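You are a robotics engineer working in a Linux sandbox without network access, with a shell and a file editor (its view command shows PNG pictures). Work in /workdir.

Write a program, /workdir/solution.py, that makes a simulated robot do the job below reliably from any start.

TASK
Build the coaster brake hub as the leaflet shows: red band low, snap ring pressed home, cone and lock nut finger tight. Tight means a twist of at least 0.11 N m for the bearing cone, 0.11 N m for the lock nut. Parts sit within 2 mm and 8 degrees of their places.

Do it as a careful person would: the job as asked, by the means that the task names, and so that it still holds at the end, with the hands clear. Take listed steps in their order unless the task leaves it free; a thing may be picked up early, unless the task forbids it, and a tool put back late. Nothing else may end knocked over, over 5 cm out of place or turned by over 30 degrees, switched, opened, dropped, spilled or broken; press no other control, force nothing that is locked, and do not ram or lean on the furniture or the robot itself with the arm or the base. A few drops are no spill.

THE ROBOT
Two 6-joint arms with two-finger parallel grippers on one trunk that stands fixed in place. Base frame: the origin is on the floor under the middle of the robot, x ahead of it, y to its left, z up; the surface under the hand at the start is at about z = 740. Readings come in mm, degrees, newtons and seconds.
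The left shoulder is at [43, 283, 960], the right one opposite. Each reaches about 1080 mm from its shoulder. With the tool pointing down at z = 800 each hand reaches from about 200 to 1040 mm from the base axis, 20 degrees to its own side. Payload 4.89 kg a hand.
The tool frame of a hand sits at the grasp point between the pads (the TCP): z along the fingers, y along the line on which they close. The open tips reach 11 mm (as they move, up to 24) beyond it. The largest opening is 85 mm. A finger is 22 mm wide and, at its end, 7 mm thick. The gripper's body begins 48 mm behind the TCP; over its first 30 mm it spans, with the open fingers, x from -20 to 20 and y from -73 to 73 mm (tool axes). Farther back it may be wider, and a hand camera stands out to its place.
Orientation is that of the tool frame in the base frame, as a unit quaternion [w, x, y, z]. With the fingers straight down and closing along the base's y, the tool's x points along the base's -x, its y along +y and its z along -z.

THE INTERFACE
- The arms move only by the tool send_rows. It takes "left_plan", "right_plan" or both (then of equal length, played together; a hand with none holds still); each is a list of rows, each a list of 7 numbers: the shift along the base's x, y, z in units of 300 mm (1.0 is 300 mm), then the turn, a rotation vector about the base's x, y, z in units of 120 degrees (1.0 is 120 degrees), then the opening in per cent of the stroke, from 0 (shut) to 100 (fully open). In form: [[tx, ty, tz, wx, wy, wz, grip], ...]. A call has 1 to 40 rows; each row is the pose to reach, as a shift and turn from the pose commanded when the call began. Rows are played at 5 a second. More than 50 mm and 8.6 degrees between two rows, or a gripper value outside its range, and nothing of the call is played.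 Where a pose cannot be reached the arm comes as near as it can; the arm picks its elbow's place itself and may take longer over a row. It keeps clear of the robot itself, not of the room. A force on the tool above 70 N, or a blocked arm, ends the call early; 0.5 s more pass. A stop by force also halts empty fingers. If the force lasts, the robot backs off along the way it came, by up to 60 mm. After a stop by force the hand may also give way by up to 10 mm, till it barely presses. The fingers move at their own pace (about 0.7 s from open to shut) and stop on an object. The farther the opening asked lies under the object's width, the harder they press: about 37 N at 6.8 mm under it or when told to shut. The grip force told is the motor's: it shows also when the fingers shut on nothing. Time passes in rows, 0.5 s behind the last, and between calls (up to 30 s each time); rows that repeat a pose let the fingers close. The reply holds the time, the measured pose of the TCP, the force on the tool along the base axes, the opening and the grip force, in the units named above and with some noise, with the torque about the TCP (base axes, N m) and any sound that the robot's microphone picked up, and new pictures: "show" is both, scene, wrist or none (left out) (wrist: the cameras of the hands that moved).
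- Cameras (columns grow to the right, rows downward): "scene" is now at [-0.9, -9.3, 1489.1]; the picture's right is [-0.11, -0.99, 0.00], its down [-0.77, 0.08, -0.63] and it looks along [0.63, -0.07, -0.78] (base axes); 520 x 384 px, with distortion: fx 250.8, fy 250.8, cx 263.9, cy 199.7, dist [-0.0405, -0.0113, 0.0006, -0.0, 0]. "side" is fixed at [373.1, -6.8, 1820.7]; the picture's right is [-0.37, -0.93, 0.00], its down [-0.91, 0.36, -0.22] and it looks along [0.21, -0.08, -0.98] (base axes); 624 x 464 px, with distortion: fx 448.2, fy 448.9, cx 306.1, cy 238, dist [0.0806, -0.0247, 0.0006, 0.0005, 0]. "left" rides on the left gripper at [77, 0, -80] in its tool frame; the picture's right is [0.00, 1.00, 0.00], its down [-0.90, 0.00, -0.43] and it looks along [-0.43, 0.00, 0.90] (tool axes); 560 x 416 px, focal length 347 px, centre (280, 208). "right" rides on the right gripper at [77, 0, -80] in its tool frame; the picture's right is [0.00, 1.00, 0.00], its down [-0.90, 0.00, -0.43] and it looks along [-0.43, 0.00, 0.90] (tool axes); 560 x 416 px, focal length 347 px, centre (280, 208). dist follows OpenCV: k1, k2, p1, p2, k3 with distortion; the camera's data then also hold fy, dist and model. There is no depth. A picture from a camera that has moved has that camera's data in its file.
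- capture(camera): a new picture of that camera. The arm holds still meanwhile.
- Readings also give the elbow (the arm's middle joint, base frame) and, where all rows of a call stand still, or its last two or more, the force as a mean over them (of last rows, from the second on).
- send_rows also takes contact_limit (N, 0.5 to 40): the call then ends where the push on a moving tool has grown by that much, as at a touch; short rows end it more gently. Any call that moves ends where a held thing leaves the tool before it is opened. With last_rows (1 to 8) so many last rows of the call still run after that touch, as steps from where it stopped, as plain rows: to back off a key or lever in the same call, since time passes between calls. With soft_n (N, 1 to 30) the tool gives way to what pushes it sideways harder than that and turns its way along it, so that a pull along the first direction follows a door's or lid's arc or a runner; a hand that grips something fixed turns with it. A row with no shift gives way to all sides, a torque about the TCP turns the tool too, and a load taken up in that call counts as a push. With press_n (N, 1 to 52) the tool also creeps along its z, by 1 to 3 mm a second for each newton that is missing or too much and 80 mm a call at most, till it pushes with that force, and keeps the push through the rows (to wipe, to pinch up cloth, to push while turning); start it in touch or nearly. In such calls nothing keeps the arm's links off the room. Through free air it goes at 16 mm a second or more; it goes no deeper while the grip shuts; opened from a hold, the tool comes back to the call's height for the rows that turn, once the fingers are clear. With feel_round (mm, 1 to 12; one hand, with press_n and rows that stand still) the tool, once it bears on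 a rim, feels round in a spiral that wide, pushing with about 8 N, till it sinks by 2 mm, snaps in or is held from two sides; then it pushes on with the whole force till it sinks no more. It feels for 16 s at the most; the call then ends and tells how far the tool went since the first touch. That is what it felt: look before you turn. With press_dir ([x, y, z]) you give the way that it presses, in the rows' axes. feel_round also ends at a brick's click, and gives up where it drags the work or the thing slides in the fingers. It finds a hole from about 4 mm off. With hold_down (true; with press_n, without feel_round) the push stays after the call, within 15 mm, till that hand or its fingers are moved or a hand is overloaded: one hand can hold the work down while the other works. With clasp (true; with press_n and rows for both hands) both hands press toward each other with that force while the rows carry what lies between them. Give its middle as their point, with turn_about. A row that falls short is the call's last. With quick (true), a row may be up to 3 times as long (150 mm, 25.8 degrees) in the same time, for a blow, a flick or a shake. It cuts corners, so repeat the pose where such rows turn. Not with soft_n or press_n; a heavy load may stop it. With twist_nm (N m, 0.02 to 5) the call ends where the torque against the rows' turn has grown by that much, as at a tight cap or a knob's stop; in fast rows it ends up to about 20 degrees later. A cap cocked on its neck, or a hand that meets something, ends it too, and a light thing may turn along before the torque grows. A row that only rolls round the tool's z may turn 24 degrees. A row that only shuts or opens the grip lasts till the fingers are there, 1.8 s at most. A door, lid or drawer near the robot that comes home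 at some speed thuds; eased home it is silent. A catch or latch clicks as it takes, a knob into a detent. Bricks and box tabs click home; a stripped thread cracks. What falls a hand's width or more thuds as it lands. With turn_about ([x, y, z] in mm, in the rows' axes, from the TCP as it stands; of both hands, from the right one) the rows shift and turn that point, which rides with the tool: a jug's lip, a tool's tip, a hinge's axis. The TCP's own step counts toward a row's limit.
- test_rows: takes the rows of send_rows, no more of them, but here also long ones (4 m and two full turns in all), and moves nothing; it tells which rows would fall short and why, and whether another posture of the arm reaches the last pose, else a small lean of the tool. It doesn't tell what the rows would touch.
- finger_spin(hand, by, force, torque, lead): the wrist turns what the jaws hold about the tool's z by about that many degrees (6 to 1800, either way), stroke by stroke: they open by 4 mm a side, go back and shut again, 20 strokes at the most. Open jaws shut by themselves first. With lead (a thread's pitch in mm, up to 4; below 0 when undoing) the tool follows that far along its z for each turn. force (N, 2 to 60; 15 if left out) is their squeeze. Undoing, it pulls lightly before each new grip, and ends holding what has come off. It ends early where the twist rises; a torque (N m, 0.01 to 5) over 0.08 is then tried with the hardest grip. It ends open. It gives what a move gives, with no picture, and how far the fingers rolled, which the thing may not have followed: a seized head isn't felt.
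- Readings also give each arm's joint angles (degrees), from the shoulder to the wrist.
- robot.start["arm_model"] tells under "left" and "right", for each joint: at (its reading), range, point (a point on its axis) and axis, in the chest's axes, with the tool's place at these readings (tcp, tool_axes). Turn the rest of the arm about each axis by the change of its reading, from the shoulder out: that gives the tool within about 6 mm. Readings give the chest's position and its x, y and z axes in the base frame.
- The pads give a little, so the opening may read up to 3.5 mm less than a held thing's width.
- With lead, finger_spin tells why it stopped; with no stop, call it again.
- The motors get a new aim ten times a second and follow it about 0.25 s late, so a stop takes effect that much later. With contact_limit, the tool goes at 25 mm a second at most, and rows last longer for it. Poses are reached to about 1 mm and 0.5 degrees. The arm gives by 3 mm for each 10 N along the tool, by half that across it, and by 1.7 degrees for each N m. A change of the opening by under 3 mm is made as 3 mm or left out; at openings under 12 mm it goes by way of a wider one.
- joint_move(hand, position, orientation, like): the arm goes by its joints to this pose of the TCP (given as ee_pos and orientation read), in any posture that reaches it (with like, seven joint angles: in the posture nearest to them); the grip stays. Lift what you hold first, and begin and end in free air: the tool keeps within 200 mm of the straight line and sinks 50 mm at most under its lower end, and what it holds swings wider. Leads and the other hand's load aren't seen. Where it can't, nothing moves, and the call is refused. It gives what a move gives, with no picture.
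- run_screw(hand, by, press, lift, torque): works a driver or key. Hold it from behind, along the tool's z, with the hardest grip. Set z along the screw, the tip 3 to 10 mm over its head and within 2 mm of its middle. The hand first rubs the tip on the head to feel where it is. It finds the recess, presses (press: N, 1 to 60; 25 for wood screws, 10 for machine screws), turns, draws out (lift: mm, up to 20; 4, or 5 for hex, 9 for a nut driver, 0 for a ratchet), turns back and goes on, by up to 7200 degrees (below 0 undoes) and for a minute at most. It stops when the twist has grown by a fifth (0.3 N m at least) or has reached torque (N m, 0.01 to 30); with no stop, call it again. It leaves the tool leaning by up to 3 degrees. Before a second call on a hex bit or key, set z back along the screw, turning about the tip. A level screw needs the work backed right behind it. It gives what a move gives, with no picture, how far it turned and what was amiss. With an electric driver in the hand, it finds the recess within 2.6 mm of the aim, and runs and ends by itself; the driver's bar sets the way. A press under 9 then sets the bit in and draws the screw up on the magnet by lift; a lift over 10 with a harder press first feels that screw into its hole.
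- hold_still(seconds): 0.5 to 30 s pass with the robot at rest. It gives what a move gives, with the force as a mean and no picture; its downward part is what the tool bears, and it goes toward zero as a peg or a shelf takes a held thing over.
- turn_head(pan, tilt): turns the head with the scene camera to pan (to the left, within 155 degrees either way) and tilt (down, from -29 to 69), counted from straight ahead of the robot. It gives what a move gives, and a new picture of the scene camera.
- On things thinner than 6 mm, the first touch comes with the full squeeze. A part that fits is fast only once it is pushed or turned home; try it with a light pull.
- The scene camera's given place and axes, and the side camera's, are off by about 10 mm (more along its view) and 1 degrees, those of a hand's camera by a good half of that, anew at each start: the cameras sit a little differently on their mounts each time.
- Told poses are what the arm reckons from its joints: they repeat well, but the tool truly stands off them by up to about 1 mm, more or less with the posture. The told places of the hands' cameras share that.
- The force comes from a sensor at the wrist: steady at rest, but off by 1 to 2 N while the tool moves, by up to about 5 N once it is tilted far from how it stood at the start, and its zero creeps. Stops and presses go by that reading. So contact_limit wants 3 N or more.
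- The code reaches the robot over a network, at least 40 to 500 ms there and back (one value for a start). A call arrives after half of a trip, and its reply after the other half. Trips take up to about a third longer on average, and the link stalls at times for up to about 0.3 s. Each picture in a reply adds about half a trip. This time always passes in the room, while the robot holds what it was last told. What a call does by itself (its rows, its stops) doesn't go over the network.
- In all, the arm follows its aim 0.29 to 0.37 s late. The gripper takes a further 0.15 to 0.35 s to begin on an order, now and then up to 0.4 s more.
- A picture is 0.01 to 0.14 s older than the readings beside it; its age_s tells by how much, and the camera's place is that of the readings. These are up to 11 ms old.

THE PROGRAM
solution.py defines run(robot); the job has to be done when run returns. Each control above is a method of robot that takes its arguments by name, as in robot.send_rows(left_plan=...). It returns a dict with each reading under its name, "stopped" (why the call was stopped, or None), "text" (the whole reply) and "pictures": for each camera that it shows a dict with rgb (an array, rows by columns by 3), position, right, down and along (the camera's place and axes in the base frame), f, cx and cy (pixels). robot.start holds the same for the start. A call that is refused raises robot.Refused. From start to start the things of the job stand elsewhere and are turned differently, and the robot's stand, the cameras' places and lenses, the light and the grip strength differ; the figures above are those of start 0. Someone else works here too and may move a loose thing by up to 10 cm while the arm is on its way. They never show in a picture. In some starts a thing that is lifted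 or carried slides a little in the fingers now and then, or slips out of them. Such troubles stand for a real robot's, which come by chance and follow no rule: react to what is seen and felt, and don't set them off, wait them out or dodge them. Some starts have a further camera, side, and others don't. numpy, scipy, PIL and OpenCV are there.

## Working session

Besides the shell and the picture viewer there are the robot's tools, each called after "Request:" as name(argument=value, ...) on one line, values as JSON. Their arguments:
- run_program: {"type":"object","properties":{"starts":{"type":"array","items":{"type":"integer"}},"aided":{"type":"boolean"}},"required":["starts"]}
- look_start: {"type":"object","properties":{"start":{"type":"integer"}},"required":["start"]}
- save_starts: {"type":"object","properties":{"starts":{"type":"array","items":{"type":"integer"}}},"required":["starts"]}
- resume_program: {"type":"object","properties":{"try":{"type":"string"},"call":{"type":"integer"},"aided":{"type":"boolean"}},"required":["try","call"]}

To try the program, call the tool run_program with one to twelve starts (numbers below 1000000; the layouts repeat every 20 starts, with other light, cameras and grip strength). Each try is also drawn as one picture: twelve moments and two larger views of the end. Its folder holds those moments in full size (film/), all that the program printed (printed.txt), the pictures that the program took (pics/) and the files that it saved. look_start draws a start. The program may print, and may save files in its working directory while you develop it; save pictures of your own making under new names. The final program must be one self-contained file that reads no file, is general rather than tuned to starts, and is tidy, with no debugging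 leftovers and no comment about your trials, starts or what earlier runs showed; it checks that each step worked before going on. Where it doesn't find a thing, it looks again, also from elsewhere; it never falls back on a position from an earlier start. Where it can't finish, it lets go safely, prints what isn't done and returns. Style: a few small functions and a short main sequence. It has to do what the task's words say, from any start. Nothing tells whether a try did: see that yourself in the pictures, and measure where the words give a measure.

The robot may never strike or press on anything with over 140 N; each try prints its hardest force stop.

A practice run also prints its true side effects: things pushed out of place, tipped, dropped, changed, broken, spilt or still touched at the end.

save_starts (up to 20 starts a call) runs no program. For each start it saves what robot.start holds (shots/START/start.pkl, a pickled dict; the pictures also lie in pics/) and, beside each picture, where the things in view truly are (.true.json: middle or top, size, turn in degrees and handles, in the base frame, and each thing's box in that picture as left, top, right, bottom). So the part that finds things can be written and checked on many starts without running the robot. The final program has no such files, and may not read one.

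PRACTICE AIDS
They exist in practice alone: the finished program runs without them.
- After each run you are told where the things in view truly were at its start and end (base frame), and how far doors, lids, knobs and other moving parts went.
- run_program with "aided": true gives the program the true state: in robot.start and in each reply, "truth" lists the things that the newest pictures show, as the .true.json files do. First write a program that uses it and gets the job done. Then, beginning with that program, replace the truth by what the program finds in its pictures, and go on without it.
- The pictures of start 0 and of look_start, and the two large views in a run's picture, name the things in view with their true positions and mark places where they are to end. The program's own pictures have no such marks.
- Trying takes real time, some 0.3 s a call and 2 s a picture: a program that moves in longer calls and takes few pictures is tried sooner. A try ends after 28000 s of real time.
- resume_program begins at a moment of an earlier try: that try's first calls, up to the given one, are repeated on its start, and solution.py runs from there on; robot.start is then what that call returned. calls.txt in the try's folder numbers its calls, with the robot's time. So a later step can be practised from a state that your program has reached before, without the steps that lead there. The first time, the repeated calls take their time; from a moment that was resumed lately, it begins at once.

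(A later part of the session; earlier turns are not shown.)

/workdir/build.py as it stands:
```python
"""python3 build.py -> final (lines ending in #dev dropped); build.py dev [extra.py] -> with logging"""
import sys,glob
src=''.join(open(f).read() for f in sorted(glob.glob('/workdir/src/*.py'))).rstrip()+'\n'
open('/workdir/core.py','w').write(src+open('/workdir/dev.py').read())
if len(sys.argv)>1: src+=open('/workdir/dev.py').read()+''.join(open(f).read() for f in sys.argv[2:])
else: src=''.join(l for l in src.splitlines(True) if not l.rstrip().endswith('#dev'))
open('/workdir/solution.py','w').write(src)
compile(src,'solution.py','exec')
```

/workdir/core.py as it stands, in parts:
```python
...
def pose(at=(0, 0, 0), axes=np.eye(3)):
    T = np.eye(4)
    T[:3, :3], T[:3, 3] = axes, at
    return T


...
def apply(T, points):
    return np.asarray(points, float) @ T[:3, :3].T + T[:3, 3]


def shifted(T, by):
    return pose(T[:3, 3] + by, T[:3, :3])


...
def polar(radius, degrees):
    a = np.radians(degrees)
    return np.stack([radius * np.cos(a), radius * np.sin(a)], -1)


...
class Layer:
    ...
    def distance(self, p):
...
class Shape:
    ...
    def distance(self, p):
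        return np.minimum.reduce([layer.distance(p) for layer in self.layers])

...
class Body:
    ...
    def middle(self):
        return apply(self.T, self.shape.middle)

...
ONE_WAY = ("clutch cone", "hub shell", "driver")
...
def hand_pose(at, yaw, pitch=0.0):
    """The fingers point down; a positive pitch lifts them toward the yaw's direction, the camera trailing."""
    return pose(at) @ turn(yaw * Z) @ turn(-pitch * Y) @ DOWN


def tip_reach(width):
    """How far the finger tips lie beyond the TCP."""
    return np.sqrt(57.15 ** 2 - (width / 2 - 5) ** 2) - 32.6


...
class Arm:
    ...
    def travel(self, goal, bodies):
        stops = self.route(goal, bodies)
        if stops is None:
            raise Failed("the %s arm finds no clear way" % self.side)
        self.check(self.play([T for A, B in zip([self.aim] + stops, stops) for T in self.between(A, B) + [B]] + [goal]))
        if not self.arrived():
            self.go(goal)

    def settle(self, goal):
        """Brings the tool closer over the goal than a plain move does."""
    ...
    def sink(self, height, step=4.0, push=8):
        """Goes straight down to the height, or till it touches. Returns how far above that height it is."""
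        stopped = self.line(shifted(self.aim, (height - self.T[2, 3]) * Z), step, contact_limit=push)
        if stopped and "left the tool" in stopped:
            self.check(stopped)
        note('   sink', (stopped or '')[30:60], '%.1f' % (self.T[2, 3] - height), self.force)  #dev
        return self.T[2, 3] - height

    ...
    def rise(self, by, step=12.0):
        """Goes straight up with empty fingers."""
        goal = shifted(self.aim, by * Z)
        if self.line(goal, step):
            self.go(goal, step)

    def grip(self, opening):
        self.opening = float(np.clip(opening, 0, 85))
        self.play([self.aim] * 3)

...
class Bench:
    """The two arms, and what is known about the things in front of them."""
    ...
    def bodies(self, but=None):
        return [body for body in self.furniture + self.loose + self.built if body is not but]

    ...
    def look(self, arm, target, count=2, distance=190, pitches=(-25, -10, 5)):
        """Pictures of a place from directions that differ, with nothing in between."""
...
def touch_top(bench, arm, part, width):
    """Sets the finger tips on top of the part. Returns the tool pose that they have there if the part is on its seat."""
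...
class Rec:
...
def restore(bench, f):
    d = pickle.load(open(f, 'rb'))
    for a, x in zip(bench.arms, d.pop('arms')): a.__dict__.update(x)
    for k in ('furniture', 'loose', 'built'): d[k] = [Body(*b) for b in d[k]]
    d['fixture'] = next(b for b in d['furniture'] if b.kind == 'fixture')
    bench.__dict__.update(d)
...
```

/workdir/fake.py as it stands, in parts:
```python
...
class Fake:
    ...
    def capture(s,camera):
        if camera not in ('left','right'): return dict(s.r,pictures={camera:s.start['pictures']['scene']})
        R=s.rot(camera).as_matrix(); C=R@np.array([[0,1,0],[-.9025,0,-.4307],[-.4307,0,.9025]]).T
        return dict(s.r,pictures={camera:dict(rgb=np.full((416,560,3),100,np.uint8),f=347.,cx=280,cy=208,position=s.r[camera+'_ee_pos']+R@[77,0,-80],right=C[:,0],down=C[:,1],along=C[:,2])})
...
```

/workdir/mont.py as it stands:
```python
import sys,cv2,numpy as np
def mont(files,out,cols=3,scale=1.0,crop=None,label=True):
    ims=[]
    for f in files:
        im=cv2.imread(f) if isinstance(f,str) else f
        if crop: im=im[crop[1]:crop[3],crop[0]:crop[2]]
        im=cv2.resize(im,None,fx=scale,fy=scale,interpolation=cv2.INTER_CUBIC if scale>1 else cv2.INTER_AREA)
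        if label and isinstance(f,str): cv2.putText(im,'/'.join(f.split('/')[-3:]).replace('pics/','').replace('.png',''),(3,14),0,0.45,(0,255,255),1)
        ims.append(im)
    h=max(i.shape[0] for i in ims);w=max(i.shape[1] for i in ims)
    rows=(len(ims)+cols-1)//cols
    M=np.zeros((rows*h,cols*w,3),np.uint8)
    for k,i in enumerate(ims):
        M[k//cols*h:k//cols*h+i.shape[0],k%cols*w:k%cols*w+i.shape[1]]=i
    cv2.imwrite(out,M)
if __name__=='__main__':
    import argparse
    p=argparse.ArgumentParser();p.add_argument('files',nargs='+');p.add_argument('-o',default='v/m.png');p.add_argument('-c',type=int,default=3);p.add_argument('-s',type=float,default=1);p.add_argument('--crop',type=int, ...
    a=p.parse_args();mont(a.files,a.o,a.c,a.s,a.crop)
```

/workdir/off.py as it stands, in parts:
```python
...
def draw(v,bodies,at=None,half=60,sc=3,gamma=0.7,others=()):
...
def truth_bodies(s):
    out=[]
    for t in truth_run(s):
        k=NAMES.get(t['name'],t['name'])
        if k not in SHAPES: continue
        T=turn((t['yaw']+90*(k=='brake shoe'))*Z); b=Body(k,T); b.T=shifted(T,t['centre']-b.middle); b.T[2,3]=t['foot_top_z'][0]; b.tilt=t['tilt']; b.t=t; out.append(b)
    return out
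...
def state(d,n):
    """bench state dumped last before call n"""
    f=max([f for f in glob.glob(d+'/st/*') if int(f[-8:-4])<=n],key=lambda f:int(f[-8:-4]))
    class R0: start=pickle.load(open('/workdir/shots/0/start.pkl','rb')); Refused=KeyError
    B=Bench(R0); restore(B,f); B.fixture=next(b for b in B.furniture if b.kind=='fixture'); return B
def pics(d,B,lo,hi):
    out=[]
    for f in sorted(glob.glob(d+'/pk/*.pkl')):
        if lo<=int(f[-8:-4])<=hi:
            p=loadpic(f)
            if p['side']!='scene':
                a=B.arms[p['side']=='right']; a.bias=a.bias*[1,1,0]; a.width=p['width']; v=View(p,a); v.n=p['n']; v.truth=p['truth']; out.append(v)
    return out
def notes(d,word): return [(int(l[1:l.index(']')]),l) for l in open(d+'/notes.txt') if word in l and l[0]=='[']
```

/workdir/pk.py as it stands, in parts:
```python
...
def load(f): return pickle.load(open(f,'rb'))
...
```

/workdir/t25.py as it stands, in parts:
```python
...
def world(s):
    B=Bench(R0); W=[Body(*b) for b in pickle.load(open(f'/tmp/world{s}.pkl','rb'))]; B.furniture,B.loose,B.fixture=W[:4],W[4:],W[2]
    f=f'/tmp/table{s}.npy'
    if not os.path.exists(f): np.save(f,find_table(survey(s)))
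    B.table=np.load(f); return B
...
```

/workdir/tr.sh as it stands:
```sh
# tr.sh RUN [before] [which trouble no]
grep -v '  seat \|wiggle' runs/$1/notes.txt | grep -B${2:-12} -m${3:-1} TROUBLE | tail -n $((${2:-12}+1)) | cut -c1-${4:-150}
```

```bash
cd /workdir; bash tr.sh 039_start13 6 1 190; echo; bash tr.sh 039_start13 14 2 190; echo; grep -A24 "STEP 5" runs/039_start13/notes.txt | grep -v "settle" | cut -c1-190; echo; grep -A50 -m1 "STEP 13" runs/039_start13/notes.txt | grep -v "settle\|  seat " | cut -c1-220
```

```text
[108]    sink  1.7 [-1.1  1.7  3.5]
[116]   seated 0.34 [0.34 0.23 0.22 0.22 0.15] [ 1.99 -1.38  0.44] [ 0.46  0.08 -0.12] [([551.0, -60.0, 781.0], -167.0, 0, [778.0, 784.0])]
[116]     through 0.26 [ 0. -0.]
[116] STEP 2 clutch spring t=260
[120]   inspect 1.52 [432.22  93.83 747.  ] [ 0.22 -0.53  0.  ] tilt 0.0 yaw 1 ['1.48/0', '1.23/3', '1.08/8', '1.07/9']
[120]   plan left pitch -28 width 16 held [-10.79  -0.    29.15] yaws -29 -30 tilts 28 28 [550.3  -60.96 796.  ]
[123] TROUBLE the clutch spring is no longer where it was

[243]   inspect 1.47 [ 445.39 -334.2   748.1 ] [ 0.47 -0.53  0.92] tilt 90.6 yaw -74 ['1.41/89', '1.41/90', '1.28/88', '1.09/89']
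[243]   plan right pitch 52 width 26 held [ 11.82 -13.    29.72] yaws -78 -30 tilts 46 52 [ 654.25 -159.49  756.39]
[246]   hover [1.   0.76] [-0.42 -0.14  0.  ]
[248]    sink  0.3 [-1.9 -0.9  1.2]
[249]    sink  -0.3 [-1.9 -1.3  1.3]
[250]   grip 26.1 [ 0.82  0.13 -0.51] [-1.93 -1.14  1.2 ]
[253]   in hand 0.48 (slid 0.67) [-0.56  0.04  2.94] [-0.02 -6.92  0.03] width 26.1 SLID [(array([0.01, 0.38, 2.92]), 90)]
[255]    sink  0.3 [0.7 1.1 1.1]
[262]   inspect 1.23 [ 681.22 -164.03  754.58] [ 12.22 -11.03   0.44] tilt 90.1 yaw -120 ['1.08/89', '1.04/89', '0.73/0', '0.70/17']
[262]   plan right pitch -64 width 26 held [ -9.48 -13.    25.56] yaws 60 60 tilts 20 40 [684.99 -34.3  756.44]
[265]   hover [1.   0.72] [ 0.01 -0.13  0.  ]
[267]    sink  -0.5 [-1.2 -0.5  0.4]
[268]    sink  0.3 [-0.9 -0.5  0.4]
[269]   grip 18.0 [ 0.21 -0.08  0.14] [-1.16 -0.07  0.29]
[269] TROUBLE the brake shoe is not between the fingers

[367] STEP 5 clutch cone t=807
[373]   inspect 1.51 [ 748.46 -127.83  752.  ] [ 0.48 -0.07  0.  ] tilt 0.0 yaw -0 ['1.47/0', '1.09/179', '1.04/1', '1.03/0']
[373]   plan right pitch -28 width 31 held [-6.81 -0.   32.88] yaws -15 30 tilts 28 28 [550.3  -60.96 807.  ]
[376]   hover [1.   0.73] [0.05 0.1  0.  ]
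[378]    sink  -0.0 [0.3 0.3 0.3]
[379]    sink  0.4 [0.6 0.5 0.3]
[380]   grip 30.7 [-0.34 -0.08  0.17] [0.68 0.31 0.28]
[383]   in hand 0.67 (slid 0.69) [0.02 0.1  0.02] [-0.03 -0.18 -0.01] width 30.7  [(array([0.11, 0.6 , 0.53]), 0)]
[390]    sink  -0.2 [-0.9 -0.4 -0.1]
[391]    sink  0.5 [-0.8 -0.1  1.1]
[400]   seated 0.70 [0.7  0.28 0.24] [-0.33 -0.55 -1.29] [-0.32 -0.16 -0.05] [([550.0, -61.0, 819.0], -118.0, 0, [807.0, 831.0])]
[400]     through 0.12 [0.56 0.54]
[400] STEP 6 hub shell t=872
[400]   pinch right 1.5193031586015895 0
[403]    sink  0.4 [ 0.8  1.7 -0.5]
[404]   pinched 31.6 [ 0.11  1.66 -0.6 ]
[410]   inspect 1.36 [ 635.86 -347.95  787.  ] [ 0.78 -0.31  0.  ] tilt 0.0 yaw -3 ['1.32/0', '1.28/179', '0.90/0', '0.82/11']
[410]   plan right pitch 0 width 47 held [ 0.    0.   82.97] yaws -3 30 tilts 0 0 [550.3  -60.96 778.5 ]
[413]   hover [1.   0.74] [-0.57  0.17  0.  ]
[415]    sink  0.1 [ 0.1  0.5 -0.2]
[416]    sink  0.2 [0.3 0.6 0.1]
[417]   grip 46.4 [0.48 0.18 0.03] [0.28 0.89 0.07]

[633] STEP 13 bearing cone t=1345
[640]   inspect 1.59 [ 779.62 -329.14  745.5 ] [ 0.68 -0.21  0.  ] tilt 0.0 yaw -1 ['1.55/0', '1.28/4', '1.28/4', '1.28/4']
[640]   plan right pitch 0 width 24 held [ 0.    0.   28.12] yaws -1 30 tilts 0 0 [550.3  -60.96 872.  ]
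[643]   hover [1.   0.82] [-0.12  0.22  0.  ]
[645]    sink  -0.4 [-0.4  0.4 -0.3]
[646]    sink  0.1 [ 0.   0.1 -0.1]
[647]   grip 24.9 [ 0.07  0.42 -0.12] [-0.24  0.12 -0.23]
[650]   in hand 0.58 (slid 0.59) [ 0.09 -0.03 -0.  ] [ 0.01 -0.06  0.  ] width 24.9  [(array([0.2 , 0.95, 0.74]), 180)]
[658]    sink  0.3 [-0.2  0.4 -0.3]
[666]    sink  -0.5 [-0.1  0.3 -0.2]
[670]    spin [-0.33  0.06  0.78] 37.7 None ['fingers rolled: 900.0']
[673]    sink  0.6 [ 0.   0.6 -0.7]
[674]    spin [0.07 0.46 0.28] 37.7 None ['fingers rolled: 900.0']
[677]    sink  -0.1 [-0.3  0.6 -0.3]
[679]    spin [-0.23  0.76  0.98] 37.7 None ['fingers rolled: 900.0']
[682]    sink  0.1 [-0.1  0.5  0. ]
[688]    spin [-0.73  0.36  0.48] 37.7 None ['fingers rolled: 900.0']
[691]    sink  -0.3 [-0.2  0.7 -0.6]
[692]    spin [-0.43  0.86  0.68] 37.7 None ['fingers rolled: 900.0']
[695]    sink  0.7 [-0.1  0.3 -0.3]
[696]    spin [0.37 0.16 0.78] 37.7 None ['fingers rolled: 900.0']
[698]    sink  -0.1 [-0.1  0.9 -0.5]
[703]    spin [-0.13  0.96  0.38] 37.7 None ['fingers rolled: 900.0']
[706]    sink  0.1 [ 0.3  0.4 -0.1]
[707]    spin [0.67 0.56 0.08] 37.7 None ['fingers rolled: 900.0']
[707] TROUBLE the bearing cone does not get tight on its seat
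[755]   found bearing cone 0.77 [ 999.68 -133.72  745.5 ] tilt 0
[762]   seated 0.66 [0.66 0.58 0.32] [-0.48 -0.65 -0.95] [-0.27 -0.38  0.21] [([550.0, -61.0, 871.0], -163.0, 180, [866.0, 877.0])]
[762]     through 0.13 [0.03 0.01]
[762] STEP 13 bearing cone t=2057
[766]    sink  -0.2 [0.7 0.3 0.5]
[770]    spin [0.17 0.26 0.38] 37.7 None ['fingers rolled: 900.0']
[773]    sink  0.2 [0.3 0.8 0. ]
```

```bash
cd /workdir; tail -2 runs/039_start13/log.txt | cut -c1-60;  tail -1 runs/039_start5/log.txt | cut -c1-60; cat > t27.py <<'EOF'
from off import *
ims=[]
for d,word in (('runs/039_start13','STEP 13'),('runs/039_start5','STEP 13'),('runs/032_start9','STEP 13')):
    n=[n for n,l in notes(d,word)]; n=n[-1] if '_start5' in d else n[0]; B=state(d,n); V=pics(d,B,n,n+20)[:4]
    for v in V:
        t=[t for t in v.truth if t['name']=='bearing cone'][0]; ims.append(draw(v,[],at=t['centre'],half=45,sc=3.5,gamma=0.6)); print(d,v.n,t['tilt'])
cv2.imwrite('v/m.png',np.vstack([np.hstack(ims[i:i+4]) for i in range(0,12,4)]))
import glob
last=None
for f in sorted(glob.glob('runs/039_start13/pk/*.pkl')):
    p=pickle.load(open(f,'rb'))
    for t in p['truth'] or []:
        if t['name']=='clutch cone' and t['foot_top_z']!=last: last=t['foot_top_z']; print(p['n'],t['centre'],last,t['tilt'])
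EOF
python3 t27.py; grep STEP runs/039_start13/notes.txt | head -18
```

```text
1309 8970 5947.1 send_rows {'right_plan': 15} [379.4, -559.8
1310 8971 5948.4 send_rows {'right_plan': 3} [379.4, -559.8,
633 1232 1522.0 send_rows {'right_plan': 3} [380.6, -560.0, 
runs/039_start13 637 180
runs/039_start13 640 180
runs/039_start13 643 180
runs/039_start13 650 180
runs/039_start5 522 0
runs/039_start5 524 0
runs/039_start5 526 0
runs/039_start5 529 0
runs/032_start9 563 0
runs/032_start9 565 0
runs/032_start9 568 0
runs/032_start9 575 0
3 [748.0, -127.0, 752.0] [740.0, 764.0] 0
383 [550.0, -61.0, 919.0] [907.0, 931.0] 0
397 [550.0, -61.0, 819.0] [807.0, 831.0] 0
408 [550.0, -61.0, 822.0] [809.0, 835.0] 3
520 [550.0, -60.0, 822.0] [810.0, 835.0] 2
[63] STEP 0 large dust cover t=142
[89] STEP 1 large ball ring t=197
[116] STEP 2 clutch spring t=260
[169] STEP 2 clutch spring t=360
[196] STEP 3 brake shoe t=430
[227] STEP 4 brake shoe t=490
[318] STEP 4 brake shoe t=695
[367] STEP 5 clutch cone t=807
[400] STEP 6 hub shell t=872
[436] STEP 7 large ball ring t=944
[468] STEP 8 driver t=1018
[495] STEP 9 small dust cover t=1076
[524] STEP 10 hub sprocket t=1128
[563] STEP 11 snap ring t=1201
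[599] STEP 12 small ball ring t=1273
[633] STEP 13 bearing cone t=1345
[762] STEP 13 bearing cone t=2057
[869] STEP 13 bearing cone t=2734
```

View /workdir/v/m.png

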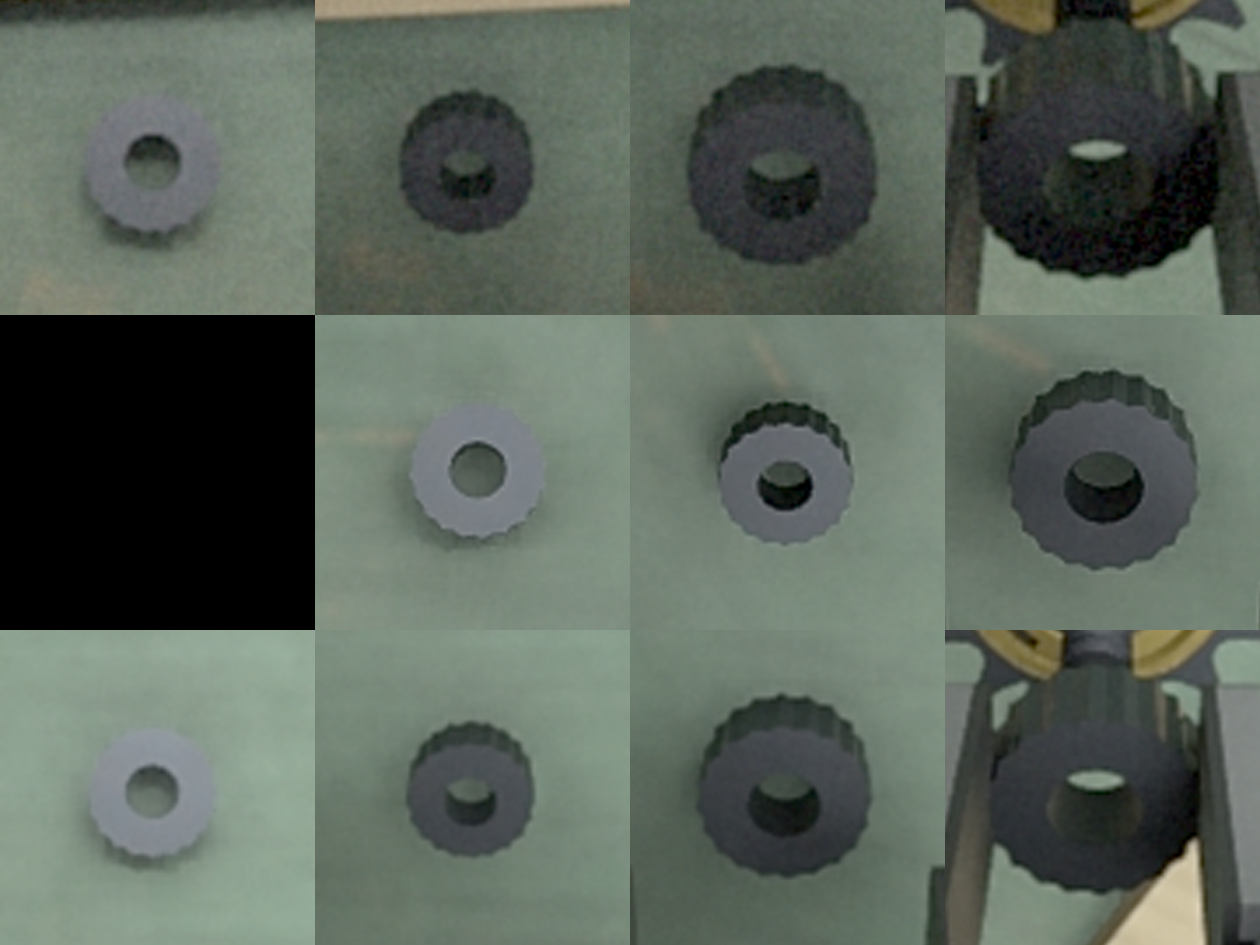

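```bash
cd /workdir && cat > t28.py <<'EOF'
from t25 import *
for s in range(20,40):
    B=world(s); TB=truth_bodies(s)
    for p in B.loose:
        if abs(p.T[2,2])<0.6:
            t=min([x for x in TB if x.kind==p.kind],key=lambda x:np.linalg.norm(x.t['centre']-p.middle)).t
            z=p.T[:3,2]; known='?'
            if p.kind=='brake shoe':
                zt=np.cross([*polar(1,t['yaw']),0],np.sign(p.T[2,0])*Z); known='%.2f'%(zt@z); z=z*np.sign(zt@z)
            elif p.kind in ONE_WAY: known='vis'
            ends=[p.middle+k*z*p.shape.middle[2] for k in (-1,1)]
            d=[(min(g.distance(np.array([[e[0],e[1],743]]))[0] for e in [e]),g.kind) for e in ends for g in B.furniture[:3]]
            others=min((o.distance(apply(p.T,p.shape.points)).min().round(),o.kind) for o in B.bodies(p))
            print(s,p.kind,p.middle.round(),'arch' if p.T[2,0]>0.5 else '',known,'foot',min(d[:3]),'top',min(d[3:]),others)
EOF
python3 t28.py | sed 's/np.float[0-9]*//g'; awk '$1>=400 && $1<=408' runs/039_start13/log.txt | cut -c1-160; grep -h "pinched" runs/03[2-9]*/notes.txt | cut -c1-60 | head -20
```

```text
21 driver [684.  33. 756.]  vis foot ((27.884311928146026), 'fixture') top ((39.010136572358604), 'fixture') ((16.0), 'fixture')
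22 clutch spring [ 852. -369.  747.]  ? foot ((14.836793086770722), 'parts board') top ((0.996), 'parts board') ((1.0), 'parts board')
24 clutch cone [611. -46. 755.]  vis foot ((12.752184286879242), 'fixture') top ((36.654022701801296), 'fixture') ((12.0), 'fixture')
24 clutch spring [ 611. -343.  747.]  ? foot ((27.266823084890788), 'parts board') top ((13.26711675111232), 'parts board') ((13.0), 'parts board')
26 brake shoe [700.  52. 747.]  1.00 foot ((1.24), 'fixture') top ((27.155481446822705), 'fixture') ((0.0), 'fixture')
26 brake shoe [ 728. -343.  748.] arch -1.00 foot ((5.885237526161319), 'parts board') top ((31.732109996058586), 'parts board') ((4.0), 'parts board')
28 brake shoe [ 714. -252.  746.]  1.00 foot ((0.498), 'parts board') top ((26.736944138196808), 'parts board') ((0.0), 'parts board')
29 hub shell [ 695. -375.  769.]  vis foot ((54.03621646047991), 'parts board') top ((123.41480814437374), 'parts board') ((52.0), 'parts board')
30 brake shoe [ 489. -101.  747.]  1.00 foot ((16.98010255846765), 'parts board') top ((40.51235368539065), 'parts board') ((10.0), 'parts board')
33 brake shoe [ 479. -360.  747.] arch -1.00 foot ((12.262349344141569), 'parts board') top ((37.89940124384174), 'parts board') ((10.0), 'parts board')
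36 brake shoe [ 825. -133.  746.]  1.00 foot ((16.908772055587534), 'parts board') top ((41.631636347777516), 'parts board') ((12.0), 'parts board')
39 hub shell [ 340. -321.  769.]  vis foot ((52.9212724225456), 'parts board') top ((122.83897593445874), 'parts board') ((52.0), 'parts board')
39 brake shoe [ 550. -163.  746.]  -1.00 foot ((14.93834903817715), 'fixture') top ((16.037195602092602), 'fixture') ((0.0), 'fixture')
401 725 874.9 send_rows {'right_plan': 3} [543.6, -71.6, 888.9] 45.5 [0.8, 1.8, -0.3] [-0.24, 0.08, 0.02] 
402 727 877.5 send_rows {'right_plan': 9} [549.9, -65.3, 848.0] 45.5 [1.1, 1.5, -0.4] [-0.16, 0.16, 0.11] 
403 728 880.1 send_rows {'right_plan': 9, 'contact_limit': 8} [550.1, -65.5, 818.5] 45.5 [0.8, 1.7, -0.5] [-0.18, 0.14, 0.08] 
404 729 881.9 send_rows {'right_plan': 3} [549.8, -65.5, 818.4] 31.6 [-0.5, 1.5, -0.6] [-0.17, 0.21, 0.11] 
405 731 883.6 send_rows {'right_plan': 3} [549.8, -65.5, 818.4] 46.4 [0.9, 1.8, -0.8] [-0.17, 0.15, 0.09] 
406 731 885.4 send_rows {'right_plan': 5} [549.8, -65.3, 858.4] 46.4 [1.3, 1.6, -0.9] [-0.13, 0.19, 0.11] 
407 733 888.3 send_rows {'right_plan': 10} [634.8, -299.1, 871.3] 46.4 [-0.8, -0.8, 0.1] [0.09, -0.12, 0.06] 
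408 734 None capture {'camera': 'right'} None None None None taken
[235]   pinched 31.5 [-0.1  -1.33 -0.12]
[262]   pinched 31.1 [-0.19  0.53  0.19]
[256]   pinched 31.2 [-2.2   0.65  1.79]
[349]   pinched 31.6 [-2.29 -0.52 -1.27]
[418]   pinched 31.6 [-1.72 -0.5  -1.27]
[488]   pinched 31.6 [-0.92 -0.43 -1.61]
[554]   pinched 31.6 [-1.86 -0.58 -0.86]
[617]   pinched 31.6 [-2.17 -0.92 -0.83]
[684]   pinched 31.6 [-1.68 -0.63 -0.54]
[748]   pinched 31.6 [-1.56 -0.34 -1.02]
[332]   pinched 31.7 [ 0.31 -1.66 -0.91]
[254]   pinched 31.2 [-2.86  1.73  1.72]
[336]   pinched 31.7 [-1.81  2.69  2.31]
[350]   pinched 31.6 [-1.66 -0.35 -1.17]
[404]   pinched 31.6 [ 0.11  1.66 -0.6 ]
[232]   pinched 31.5 [-0.12  0.94  0.34]
```

```bash
cd /workdir && cat > exp/pinch.py <<'EOF'
def run(robot):
    robot = Rec(robot); robot.n = 400
    bench = B = Bench(robot); restore(B, '/workdir/runs/039_start13/st/06_0400.pkl'); arm = B.arms[1]
    def tr(tag):
        t = [t for t in robot.capture(camera='right')['truth'] if t['name'] in ('brake shoe', 'clutch cone', 'clutch spring')]
        print(tag, [(x['name'][-4:], x['centre'], x['tilt'], x['foot_top_z']) for x in t], arm.T[:3, 3], arm.force, arm.width)
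    middle = bench.fixture.T @ pose((0, 0, 60))
    tool = middle @ hand_pose((0, 0, 0), 0, 28) @ pose((-4, 0, 5 - tip_reach(33)))
    arm.grip(46)
    arm.travel(shifted(tool, 30 * Z), bench.bodies())
    arm.sink(tool[2, 3]); arm.settle(tool); tr('before')
    arm.grip(31); tr('shut')
    arm.grip(46); tr('open')
    arm.rise(40); tr('up')
    clutch = B.built[-1]
    V = B.look(arm, clutch.middle, 2, 130, (25, 40))
    tool = touch_top(B, arm, clutch, 22); tr('touch')
    for k in range(3):
        arm.sink(tool[2, 3] - 2.5, 0.45, 4); tr('touch')
    arm.rise(40); tr('up')
    V = B.look(arm, clutch.middle, 2, 130, (25, 40))
EOF
python3 build.py dev exp/pinch.py
```

```text
(no output)
```

Request:
resume_program(try="039_start13", call=400, aided=true)

```text
start 13: the program ran to its end; ended at 923 s after 37 calls; force stops 0; side effects: none; picture: runs/040_start13/film.png
truly, at the start (base frame, mm): large dust cover middle [570.0, 109.0, 764.0], turned -80.0 degrees; large ball ring middle [555.0, 198.0, 765.0], turned -80.0 degrees; clutch spring middle [432.0, 95.0, 747.0], turned 43.0 degrees; brake shoe middle [536.0, -104.0, 759.0], turned -10.0 degrees; brake shoe middle [478.0, -361.0, 747.0], turned -78.0 degrees; clutch cone middle [748.0, -127.0, 752.0], turned -164.0 degrees; hub shell middle [636.0, -347.0, 787.0], turned -38.0 degrees; large ball ring middle [723.0, 221.0, 765.0], turned -80.0 degrees; driver middle [440.0, -233.0, 760.0], turned -60.0 degrees; small dust cover middle [629.0, 297.0, 763.0], turned -80.0 degrees; hub sprocket middle [663.0, 125.0, 765.0], turned -80.0 degrees; small ball ring middle [643.0, 213.0, 764.0], turned -80.0 degrees; snap ring middle [540.0, 281.0, 764.0], turned -80.0 degrees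; bearing cone middle [779.0, -328.0, 745.0], turned 172.0 degrees; lock nut middle [540.0, -387.0, 762.0], turned -88.0 degrees; hub parts board middle [625.0, -319.0, 754.0], turned -88.0 degrees
truly, at the end (base frame, mm): large dust cover middle [550.0, -60.0, 776.0], turned -105.0 degrees; large ball ring middle [550.0, -61.0, 781.0], turned -167.0 degrees; clutch spring middle [549.0, -60.0, 803.0], turned 168.0 degrees; brake shoe middle [534.0, -58.0, 797.0], turned 83.0 degrees; brake shoe middle [566.0, -64.0, 797.0], turned 75.0 degrees; clutch cone middle [551.0, -60.0, 816.0], turned -116.0 degrees; hub shell middle [636.0, -347.0, 787.0], turned -38.0 degrees; large ball ring middle [723.0, 221.0, 765.0], turned -80.0 degrees; driver middle [440.0, -233.0, 760.0], turned -60.0 degrees; small dust cover middle [629.0, 297.0, 763.0], turned -80.0 degrees; hub sprocket middle [663.0, 125.0, 765.0], turned -80.0 degrees; small ball ring middle [643.0, 213.0, 764.0], turned -80.0 degrees; snap ring middle [540.0, 281.0, 764.0], turned -80.0 degrees; bearing cone middle [779.0, -328.0, 745.0], turned 172.0 degrees; lock nut middle [540.0, -387.0, 762.0], turned -88.0 degrees; ring board middle [636.0, 209.0, 753.0], turned -80.0 degrees
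before [('ring', [550.0, -61.0, 803.0], 0, [796.0, 810.0]), ('shoe', [540.0, -60.0, 798.0], 0, [785.0, 811.0]), ('shoe', [559.0, -60.0, 798.0], 180, [785.0, 811.0]), ('cone', [550.0, -61.0, 819.0], 0, [807.0, 831.0])] [550.37 -65.9  818.7 ] [ 1.1  1.7 -0.5] 45.5
shut [('ring', [550.0, -61.0, 803.0], 0, [796.0, 810.0]), ('shoe', [541.0, -61.0, 798.0], 3, [785.0, 812.0]), ('shoe', [559.0, -60.0, 798.0], 180, [785.0, 811.0]), ('cone', [550.0, -58.0, 822.0], 11, [806.0, 838.0])] [550.27 -65.9  818.7 ] [ 0.6   1.37 -0.41] 31.6
open [('ring', [549.0, -60.0, 803.0], 0, [796.0, 810.0]), ('shoe', [534.0, -58.0, 797.0], 0, [784.0, 810.0]), ('shoe', [566.0, -64.0, 797.0], 178, [784.0, 810.0]), ('cone', [551.0, -60.0, 816.0], 15, [799.0, 832.0])] [550.27 -65.9  818.7 ] [ 1.03  1.28 -0.54] 46.4
up [('ring', [549.0, -60.0, 803.0], 0, [796.0, 810.0]), ('shoe', [534.0, -58.0, 797.0], 0, [784.0, 810.0]), ('shoe', [567.0, -64.0, 797.0], 180, [784.0, 810.0]), ('cone', [551.0, -60.0, 816.0], 15, [799.0, 832.0])] [550.47 -66.   858.4 ] [ 1.1  1.5 -0.9] 46.4
touch [('ring', [549.0, -60.0, 803.0], 0, [796.0, 810.0]), ('shoe', [534.0, -58.0, 797.0], 0, [784.0, 811.0]), ('shoe', [566.0, -64.0, 797.0], 180, [784.0, 810.0]), ('cone', [551.0, -60.0, 816.0], 15, [799.0, 833.0])] [550.67 -60.5  853.7 ] [-0.2  0.9  0.6] 22.3
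touch [('ring', [549.0, -60.0, 803.0], 0, [796.0, 810.0]), ('shoe', [534.0, -58.0, 797.0], 0, [784.0, 811.0]), ('shoe', [566.0, -64.0, 797.0], 180, [784.0, 811.0]), ('cone', [551.0, -60.0, 816.0], 15, [799.0, 833.0])] [550.77 -60.5  853.5 ] [-0.5  0.7  2.1] 22.3
touch [('ring', [549.0, -60.0, 803.0], 0, [796.0, 810.0]), ('shoe', [534.0, -58.0, 797.0], 0, [784.0, 811.0]), ('shoe', [566.0, -64.0, 797.0], 180, [784.0, 811.0]), ('cone', [551.0, -60.0, 816.0], 15, [799.0, 833.0])] [550.77 -60.5  853.4 ] [-0.7  0.4  4.8] 22.3
touch [('ring', [549.0, -60.0, 803.0], 0, [796.0, 810.0]), ('shoe', [534.0, -58.0, 797.0], 0, [784.0, 811.0]), ('shoe', [566.0, -64.0, 797.0], 180, [784.0, 811.0]), ('cone', [551.0, -60.0, 816.0], 15, [799.0, 833.0])] [550.77 -60.4  853.2 ] [-1.2  0.   6.8] 22.3
up [('ring', [549.0, -60.0, 803.0], 0, [796.0, 810.0]), ('shoe', [534.0, -58.0, 797.0], 0, [784.0, 810.0]), ('shoe', [566.0, -64.0, 797.0], 180, [784.0, 810.0]), ('cone', [551.0, -60.0, 816.0], 15, [799.0, 832.0])] [550.47 -60.3  890.6 ] [ 0.3  0.5 -0.9] 22.3
```

```bash
cd /workdir && cat > t27.py <<'EOF'
from off import *
ims=[]
d='runs/040_start13'; B=state('runs/039_start13',400); V=pics(d,B,400,440); print([v.n for v in V])
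for v in V[:3]+V[4:6]: ims.append(draw(v,[],at=[550,-60,812],half=60,sc=2.5,gamma=0.6))
for d,lo,hi in (('runs/031_start4',0,0),):
    n=notes(d,'STEP 5')[0][0]; B=state(d,n); V=pics(d,B,n,n+30)[:3]
    for v in V:
        t=[t for t in v.truth if t['name']=='clutch cone'][0]; ims.append(draw(v,[],at=t['centre'],half=60,sc=2.5,gamma=0.6))
cv2.imwrite('v/m.png',np.vstack([np.hstack(ims[i:i+4]) for i in range(0,8,4)]))
EOF
python3 t27.py
```

```text
[404, 406, 408, 410, 412, 414, 424, 426, 428, 430, 432, 434, 437]
```

View /workdir/v/m.png

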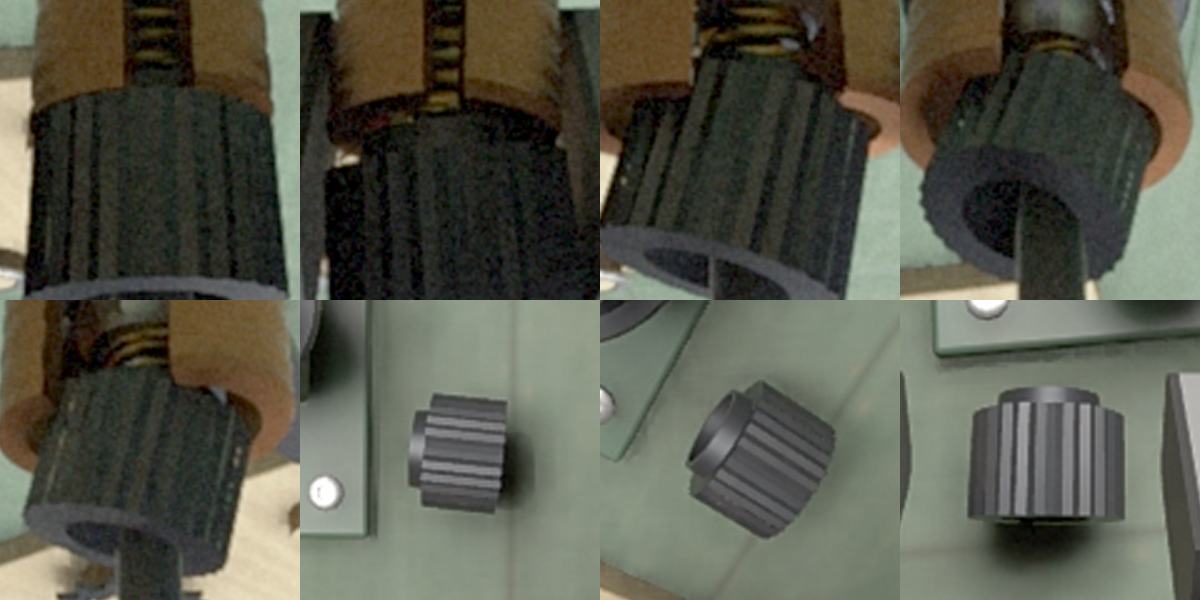

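```bash
cd /workdir; cat > t27.py <<'EOF'
from off import *
ims=[]
d='runs/039_start13'; B=state(d,120)
for v in pics(d,B,116,170):
    for t in v.truth:
        if t['name']=='clutch spring': print(v.n,t['centre'],t['tilt'],end='; ')
print()
for v in pics(d,B,250,330):
    for t in v.truth:
        if t['name']=='brake shoe' and t['centre'][2]<790 and (v.n<275 or v.n>312): print(v.n,t['centre'],t['yaw'],t['tilt'],t['foot_top_z'])
V=pics(d,B,253,266)
for v in V: ims.append(draw(v,[],at=[678,-160,750],half=60,sc=2.5,gamma=0.6))
cv2.imwrite('v/m.png',np.hstack(ims))
EOF
python3 t27.py;  awk -F'[][]' '$2>=269 && $2<=366' runs/039_start13/notes.txt | grep -v "  seat \|settle\|sink" | cut -c1-170; for f in runs/03[129]*/notes.txt; do awk '/STEP/{s=$3} /wiggle/{w[s]++} END{for(k in w) printf "%s:%d ",k,w[k]; print FILENAME}' $f; done
```

```text
118 [432.0, 95.0, 747.0] 0; 120 [432.0, 95.0, 747.0] 0; 123 [500.0, 65.0, 747.0] 0; 130 [500.0, 65.0, 747.0] 0; 132 [500.0, 65.0, 747.0] 0; 134 [500.0, 65.0, 747.0] 0; 136 [500.0, 65.0, 747.0] 0; 138 [500.0, 65.0, 747.0] 0; 140 [500.0, 65.0, 747.0] 0; 142 [500.0, 65.0, 747.0] 0; 144 [500.0, 65.0, 747.0] 0; 146 [500.0, 65.0, 747.0] 0; 148 [500.0, 65.0, 747.0] 0; 151 [500.0, 65.0, 747.0] 0; 153 [500.0, 65.0, 747.0] 0; 155 [500.0, 65.0, 747.0] 0; 157 [500.0, 65.0, 747.0] 0; 159 [500.0, 65.0, 747.0] 0; 161 [500.0, 65.0, 747.0] 0; 163 [500.0, 65.0, 747.0] 0; 165 [500.0, 65.0, 747.0] 0; 167 [500.0, 65.0, 747.0] 0; 169 [500.0, 65.0, 747.0] 0; 
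253 [668.0, -152.0, 780.0] 147.0 90 [763.0, 796.0]
260 [684.0, -161.0, 747.0] 151.0 90 [738.0, 755.0]
262 [684.0, -161.0, 747.0] 151.0 90 [738.0, 755.0]
265 [684.0, -161.0, 747.0] 151.0 90 [738.0, 755.0]
315 [684.0, -162.0, 747.0] 150.0 90 [738.0, 755.0]
318 [684.0, -162.0, 747.0] 150.0 90 [738.0, 755.0]
320 [684.0, -162.0, 747.0] 150.0 90 [738.0, 755.0]
322 [684.0, -162.0, 747.0] 150.0 90 [738.0, 755.0]
325 [684.0, -162.0, 747.0] 150.0 90 [738.0, 755.0]
[269]   grip 18.0 [ 0.21 -0.08  0.14] [-1.16 -0.07  0.29]
[269] TROUBLE the brake shoe is not between the fingers
[318] STEP 4 brake shoe t=695
[322]   inspect 1.61 [ 684.34 -163.14  746.8 ] [ 3.11  1.01 -7.78] tilt 90.0 yaw 150 ['1.30/89', '1.21/90', '1.18/90', '1.06/87']
[322]   plan right pitch -42 width 32 held [-7.89  0.   27.77] yaws -111 30 tilts 49 42 [404.54 -70.21 740.  ]
[325]   hover [1.   0.81] [0.63 0.67 0.  ]
[329]   grip 31.6 [0.09 0.13 0.04] [-1.73 -1.36  1.25]
[332]   in hand 0.80 (slid 0.80) [ 0.04 -0.09  0.08] [-0.16  0.17  0.01] width 31.6  [(array([-0.72,  1.68, -0.24]), 179)]
[342]   inspect 1.41 [395.88 -75.01 753.  ] [-0.12 -0.01  0.  ] tilt 0.0 yaw -152 ['1.37/0', '1.37/0', '1.14/0', '1.01/2']
[342]   plan left pitch -14 width 32 held [ 5.03  0.   35.64] yaws -152 0 tilts 14 14 [550.3  -60.96 785.  ]
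[346]   hover [1.   0.64] [-0.38 -0.44  0.  ]
[350]   grip 31.6 [-0.16 -0.53 -0.06] [-0.29  0.95  0.13]
[353]   in hand 0.85 (slid 0.85) [0.14 0.02 0.03] [ 0.03 -0.   -0.05] width 31.6  [(array([-0.01,  0.93, -0.39]), 180)]
[358]    in True [-0.7   0.35  2.3 ] [ 1.7  0.5 -0.6]
5:13 6:1 7:1 11:1 13:5 runs/031_start4/notes.txt
runs/032_start1/notes.txt
5:1 6:1 10:1 12:1 runs/032_start10/notes.txt
5:14 runs/032_start12/notes.txt
runs/032_start13/notes.txt
5:4 runs/032_start19/notes.txt
0:4 5:13 6:1 runs/032_start2/notes.txt
runs/032_start6/notes.txt
5:11 11:2 13:3 runs/032_start9/notes.txt
7:1 12:7 runs/039_start13/notes.txt
10:10 11:3 12:2 13:4 runs/039_start5/notes.txt
```

View /workdir/v/m.png

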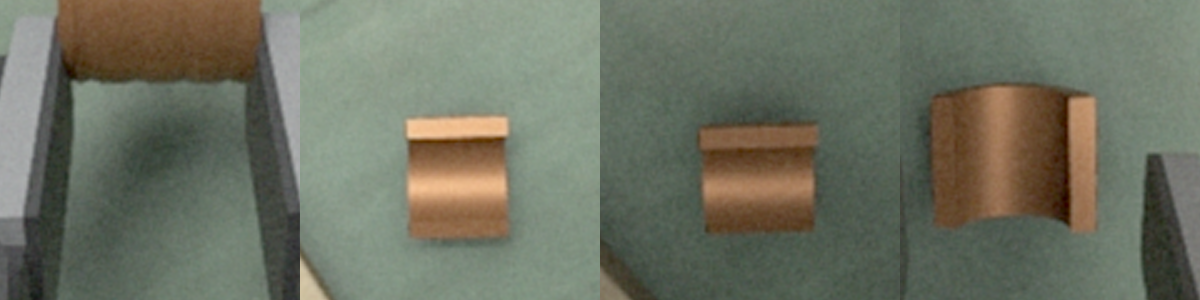

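```bash
cd /workdir && for r in 032_start12 032_start2; do grep -A45 "STEP 5" runs/$r/notes.txt | awk '/STEP 6/{exit} /in hand/{p=1} p' | cut -c1-120; done; grep -h "   in " runs/03[1-9]*/notes.txt | grep -v hand | cut -c1-70 | head -30
```

```text
[221]   in hand 0.57 (slid 0.62) [0.2  0.14 0.13] [ 0.03 -0.1   0.01] width 30.8  [(array([-0.34,  0.53,  0.43]), 0)]
[223]    settle 0.45 [-0.1   0.44 92.3 ]
[224]    sink  -0.3 [-0.5  0.7 -1. ]
[224]    settle 0.35 [-0.2   0.04  6.7 ]
[225]    sink  the force on the tool changed 4.2 [-0.4  0.6  1.6]
[226]      wiggle 0.9 0.0 [0.9  0.64] 0.1 [-1.74  1.16  5.43]
[227]      wiggle 0.9 60.0 [0.9  0.74] 0.1 [-1.48  0.65  5.8 ]
[228]      wiggle 0.9 120.0 [0.4  0.54] 0.0 [-0.56  0.11  5.11]
[229]      wiggle 0.9 180.0 [ 0.   -0.06] 0.2 [-0.17  2.23  5.04]
[230]      wiggle 0.9 240.0 [ 0.2  -0.16] 0.2 [-1.08  2.9   5.18]
[231]      wiggle 0.9 300.0 [ 0.6  -0.56] 0.2 [-1.9   2.24  5.02]
[232]      wiggle 1.8 0.0 [1.9  0.24] 0.2 [-2.53  1.28  5.57]
[233]      wiggle 1.8 36.0 [1.9  0.74] 0.2 [-1.61 -1.04  5.47]
[234]      wiggle 1.8 72.0 [1.1  0.84] 0.2 [-0.85 -1.61  5.04]
[235]      wiggle 1.8 108.0 [0.7  1.24] 0.2 [-0.48 -1.54  4.93]
[236]      wiggle 1.8 144.0 [-0.4   1.44] 0.1 [ 0.64 -0.53  4.19]
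[237]      wiggle 1.8 180.0 [-0.6   1.04] 0.1 [0.34 1.46 4.13]
[238]      wiggle 1.8 216.0 [-1.2  -0.56] -0.7 [-0.96  1.2   3.52]
[239]      wiggle 1.8 252.0 [-0.1  -1.76] -2.0 [-0.97  0.69 -0.79]
[240]    sink  0.7 [-1.   0.6  1.4]
[249]   seated 0.51 [0.51 0.48 0.19] [ 0.01 -0.94 -0.59] [ 0.28 -0.49 -0.17] [([600.0, -61.0, 819.0], 178.0, 0, [807.0, 
[249]     through 0.09 [0.72 0.65]
[300]   in hand 0.56 (slid 0.57) [0.33 0.08 0.18] [-0.01 -0.15 -0.  ] width 30.7  [(array([-0.46, -0.57,  0.74]), 0)]
[303]    settle 0.5 [ 0.41  0.17 92.22]
[304]    sink  0.2 [ 0.6 -1.5  0. ]
[304]    settle 0.35 [0.31 0.07 7.22]
[305]    sink  the force on the tool changed 4.5 [-0.3 -1.2  0.8]
[306]      wiggle 0.9 0.0 [1.21 0.47] 0.1 [-1.33 -0.38  4.12]
[307]      wiggle 0.9 60.0 [1.41 0.57] 0.1 [-1.21 -0.84  4.27]
[308]      wiggle 0.9 120.0 [0.81 0.27] 0.0 [-0.49 -1.62  4.39]
[309]      wiggle 0.9 180.0 [0.41 0.17] 0.0 [ 0.18 -1.48  4.44]
[310]      wiggle 0.9 240.0 [ 0.11 -0.33] 0.0 [0.69 0.39 4.1 ]
[311]      wiggle 0.9 300.0 [1.41 0.17] 0.0 [-0.94 -0.44  4.5 ]
[312]      wiggle 1.8 0.0 [2.81 0.17] 0.1 [-0.59 -0.71  4.37]
[313]      wiggle 1.8 36.0 [2.61 0.77] 0.3 [-0.25 -2.69  3.92]
[314]      wiggle 1.8 72.0 [2.31 1.17] 0.1 [-0.09 -2.98  3.54]
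[315]      wiggle 1.8 108.0 [0.91 1.87] -0.2 [ 1.3  -2.38  4.12]
[316]      wiggle 1.8 144.0 [-0.69  1.47] -0.2 [1.03 0.09 5.1 ]
[317]      wiggle 1.8 180.0 [-1.09  0.57] -0.7 [ 1.13 -0.28  4.07]
[318]      wiggle 1.8 216.0 [-0.69 -0.83] -2.2 [ 0.67 -0.36  0.71]
[319]    sink  0.6 [ 0.2 -0.1  0.2]
[327]   seated 0.67 [0.67 0.6  0.25] [-0.73 -0.17 -0.62] [-0.08 -0.37 -0.06] [([700.0, -10.0, 819.0], 177.0, 0, [807.0, 
[327]     through 0.05 [0.33 0.31]
[189]    in True [-0.45  0.2   1.83] [-0.5 -1.1  0.4]
[217]    in False [-1.52  0.12  1.7 ] [ 2.3 -0.3  0.5]
[165]    in False [ 0.92 -0.1   1.47] [-2.9 -0.7 -0.2]
[195]    in False [-0.42 -0.45  2.01] [ 2.8  0.  -0.8]
[163]    in True [-0.26 -0.12  2.5 ] [ 0.4  0.1 -1.5]
[218]    in False [ 1.19 -0.14  2.18] [-3.2 -0.1  0.7]
[170]    in False [-1.18 -0.11  1.62] [ 2.2 -0.5 -1.9]
[197]    in True [-0.03 -0.34  1.28] [-0.5 -0.1 -0.4]
[167]    in False [ 1.36 -0.04  1.57] [-1.8  1.8  0. ]
[168]    in False [-1.27  0.2   2.51] [ 3.4 -1.  -1.2]
[301]    in True [0.23 0.4  2.26] [-1.5 -0.3  1. ]
[190]    in False [-1.2  -0.48  1.6 ] [ 2.9 -1.8 -0.1]
[277]    in True [ 0.15 -0.26  1.59] [-0.7 -1.4 -0.6]
[166]    in False [-1.3  -0.44  2.21] [ 2.9 -0.1 -0.1]
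[196]    in True [-0.53 -0.38  2.2 ] [-2.1  0.2 -0.5]
[221]    in True [ 0.19 -0.21  1.77] [ 1.4 -1.2  0.9]
[323]    in False [-1.28 -0.04  2.31] [ 2.7 -0.4 -0.5]
[217]    in True [0.07 0.28 1.82] [-0.9 -0.1  0.5]
[358]    in True [-0.7   0.35  2.3 ] [ 1.7  0.5 -0.6]
[161]    in True [-0.63 -0.36  1.92] [0.3 0.  0. ]
[191]    in True [ 0.52 -0.14  1.66] [-0.6 -1.  -0.6]
```

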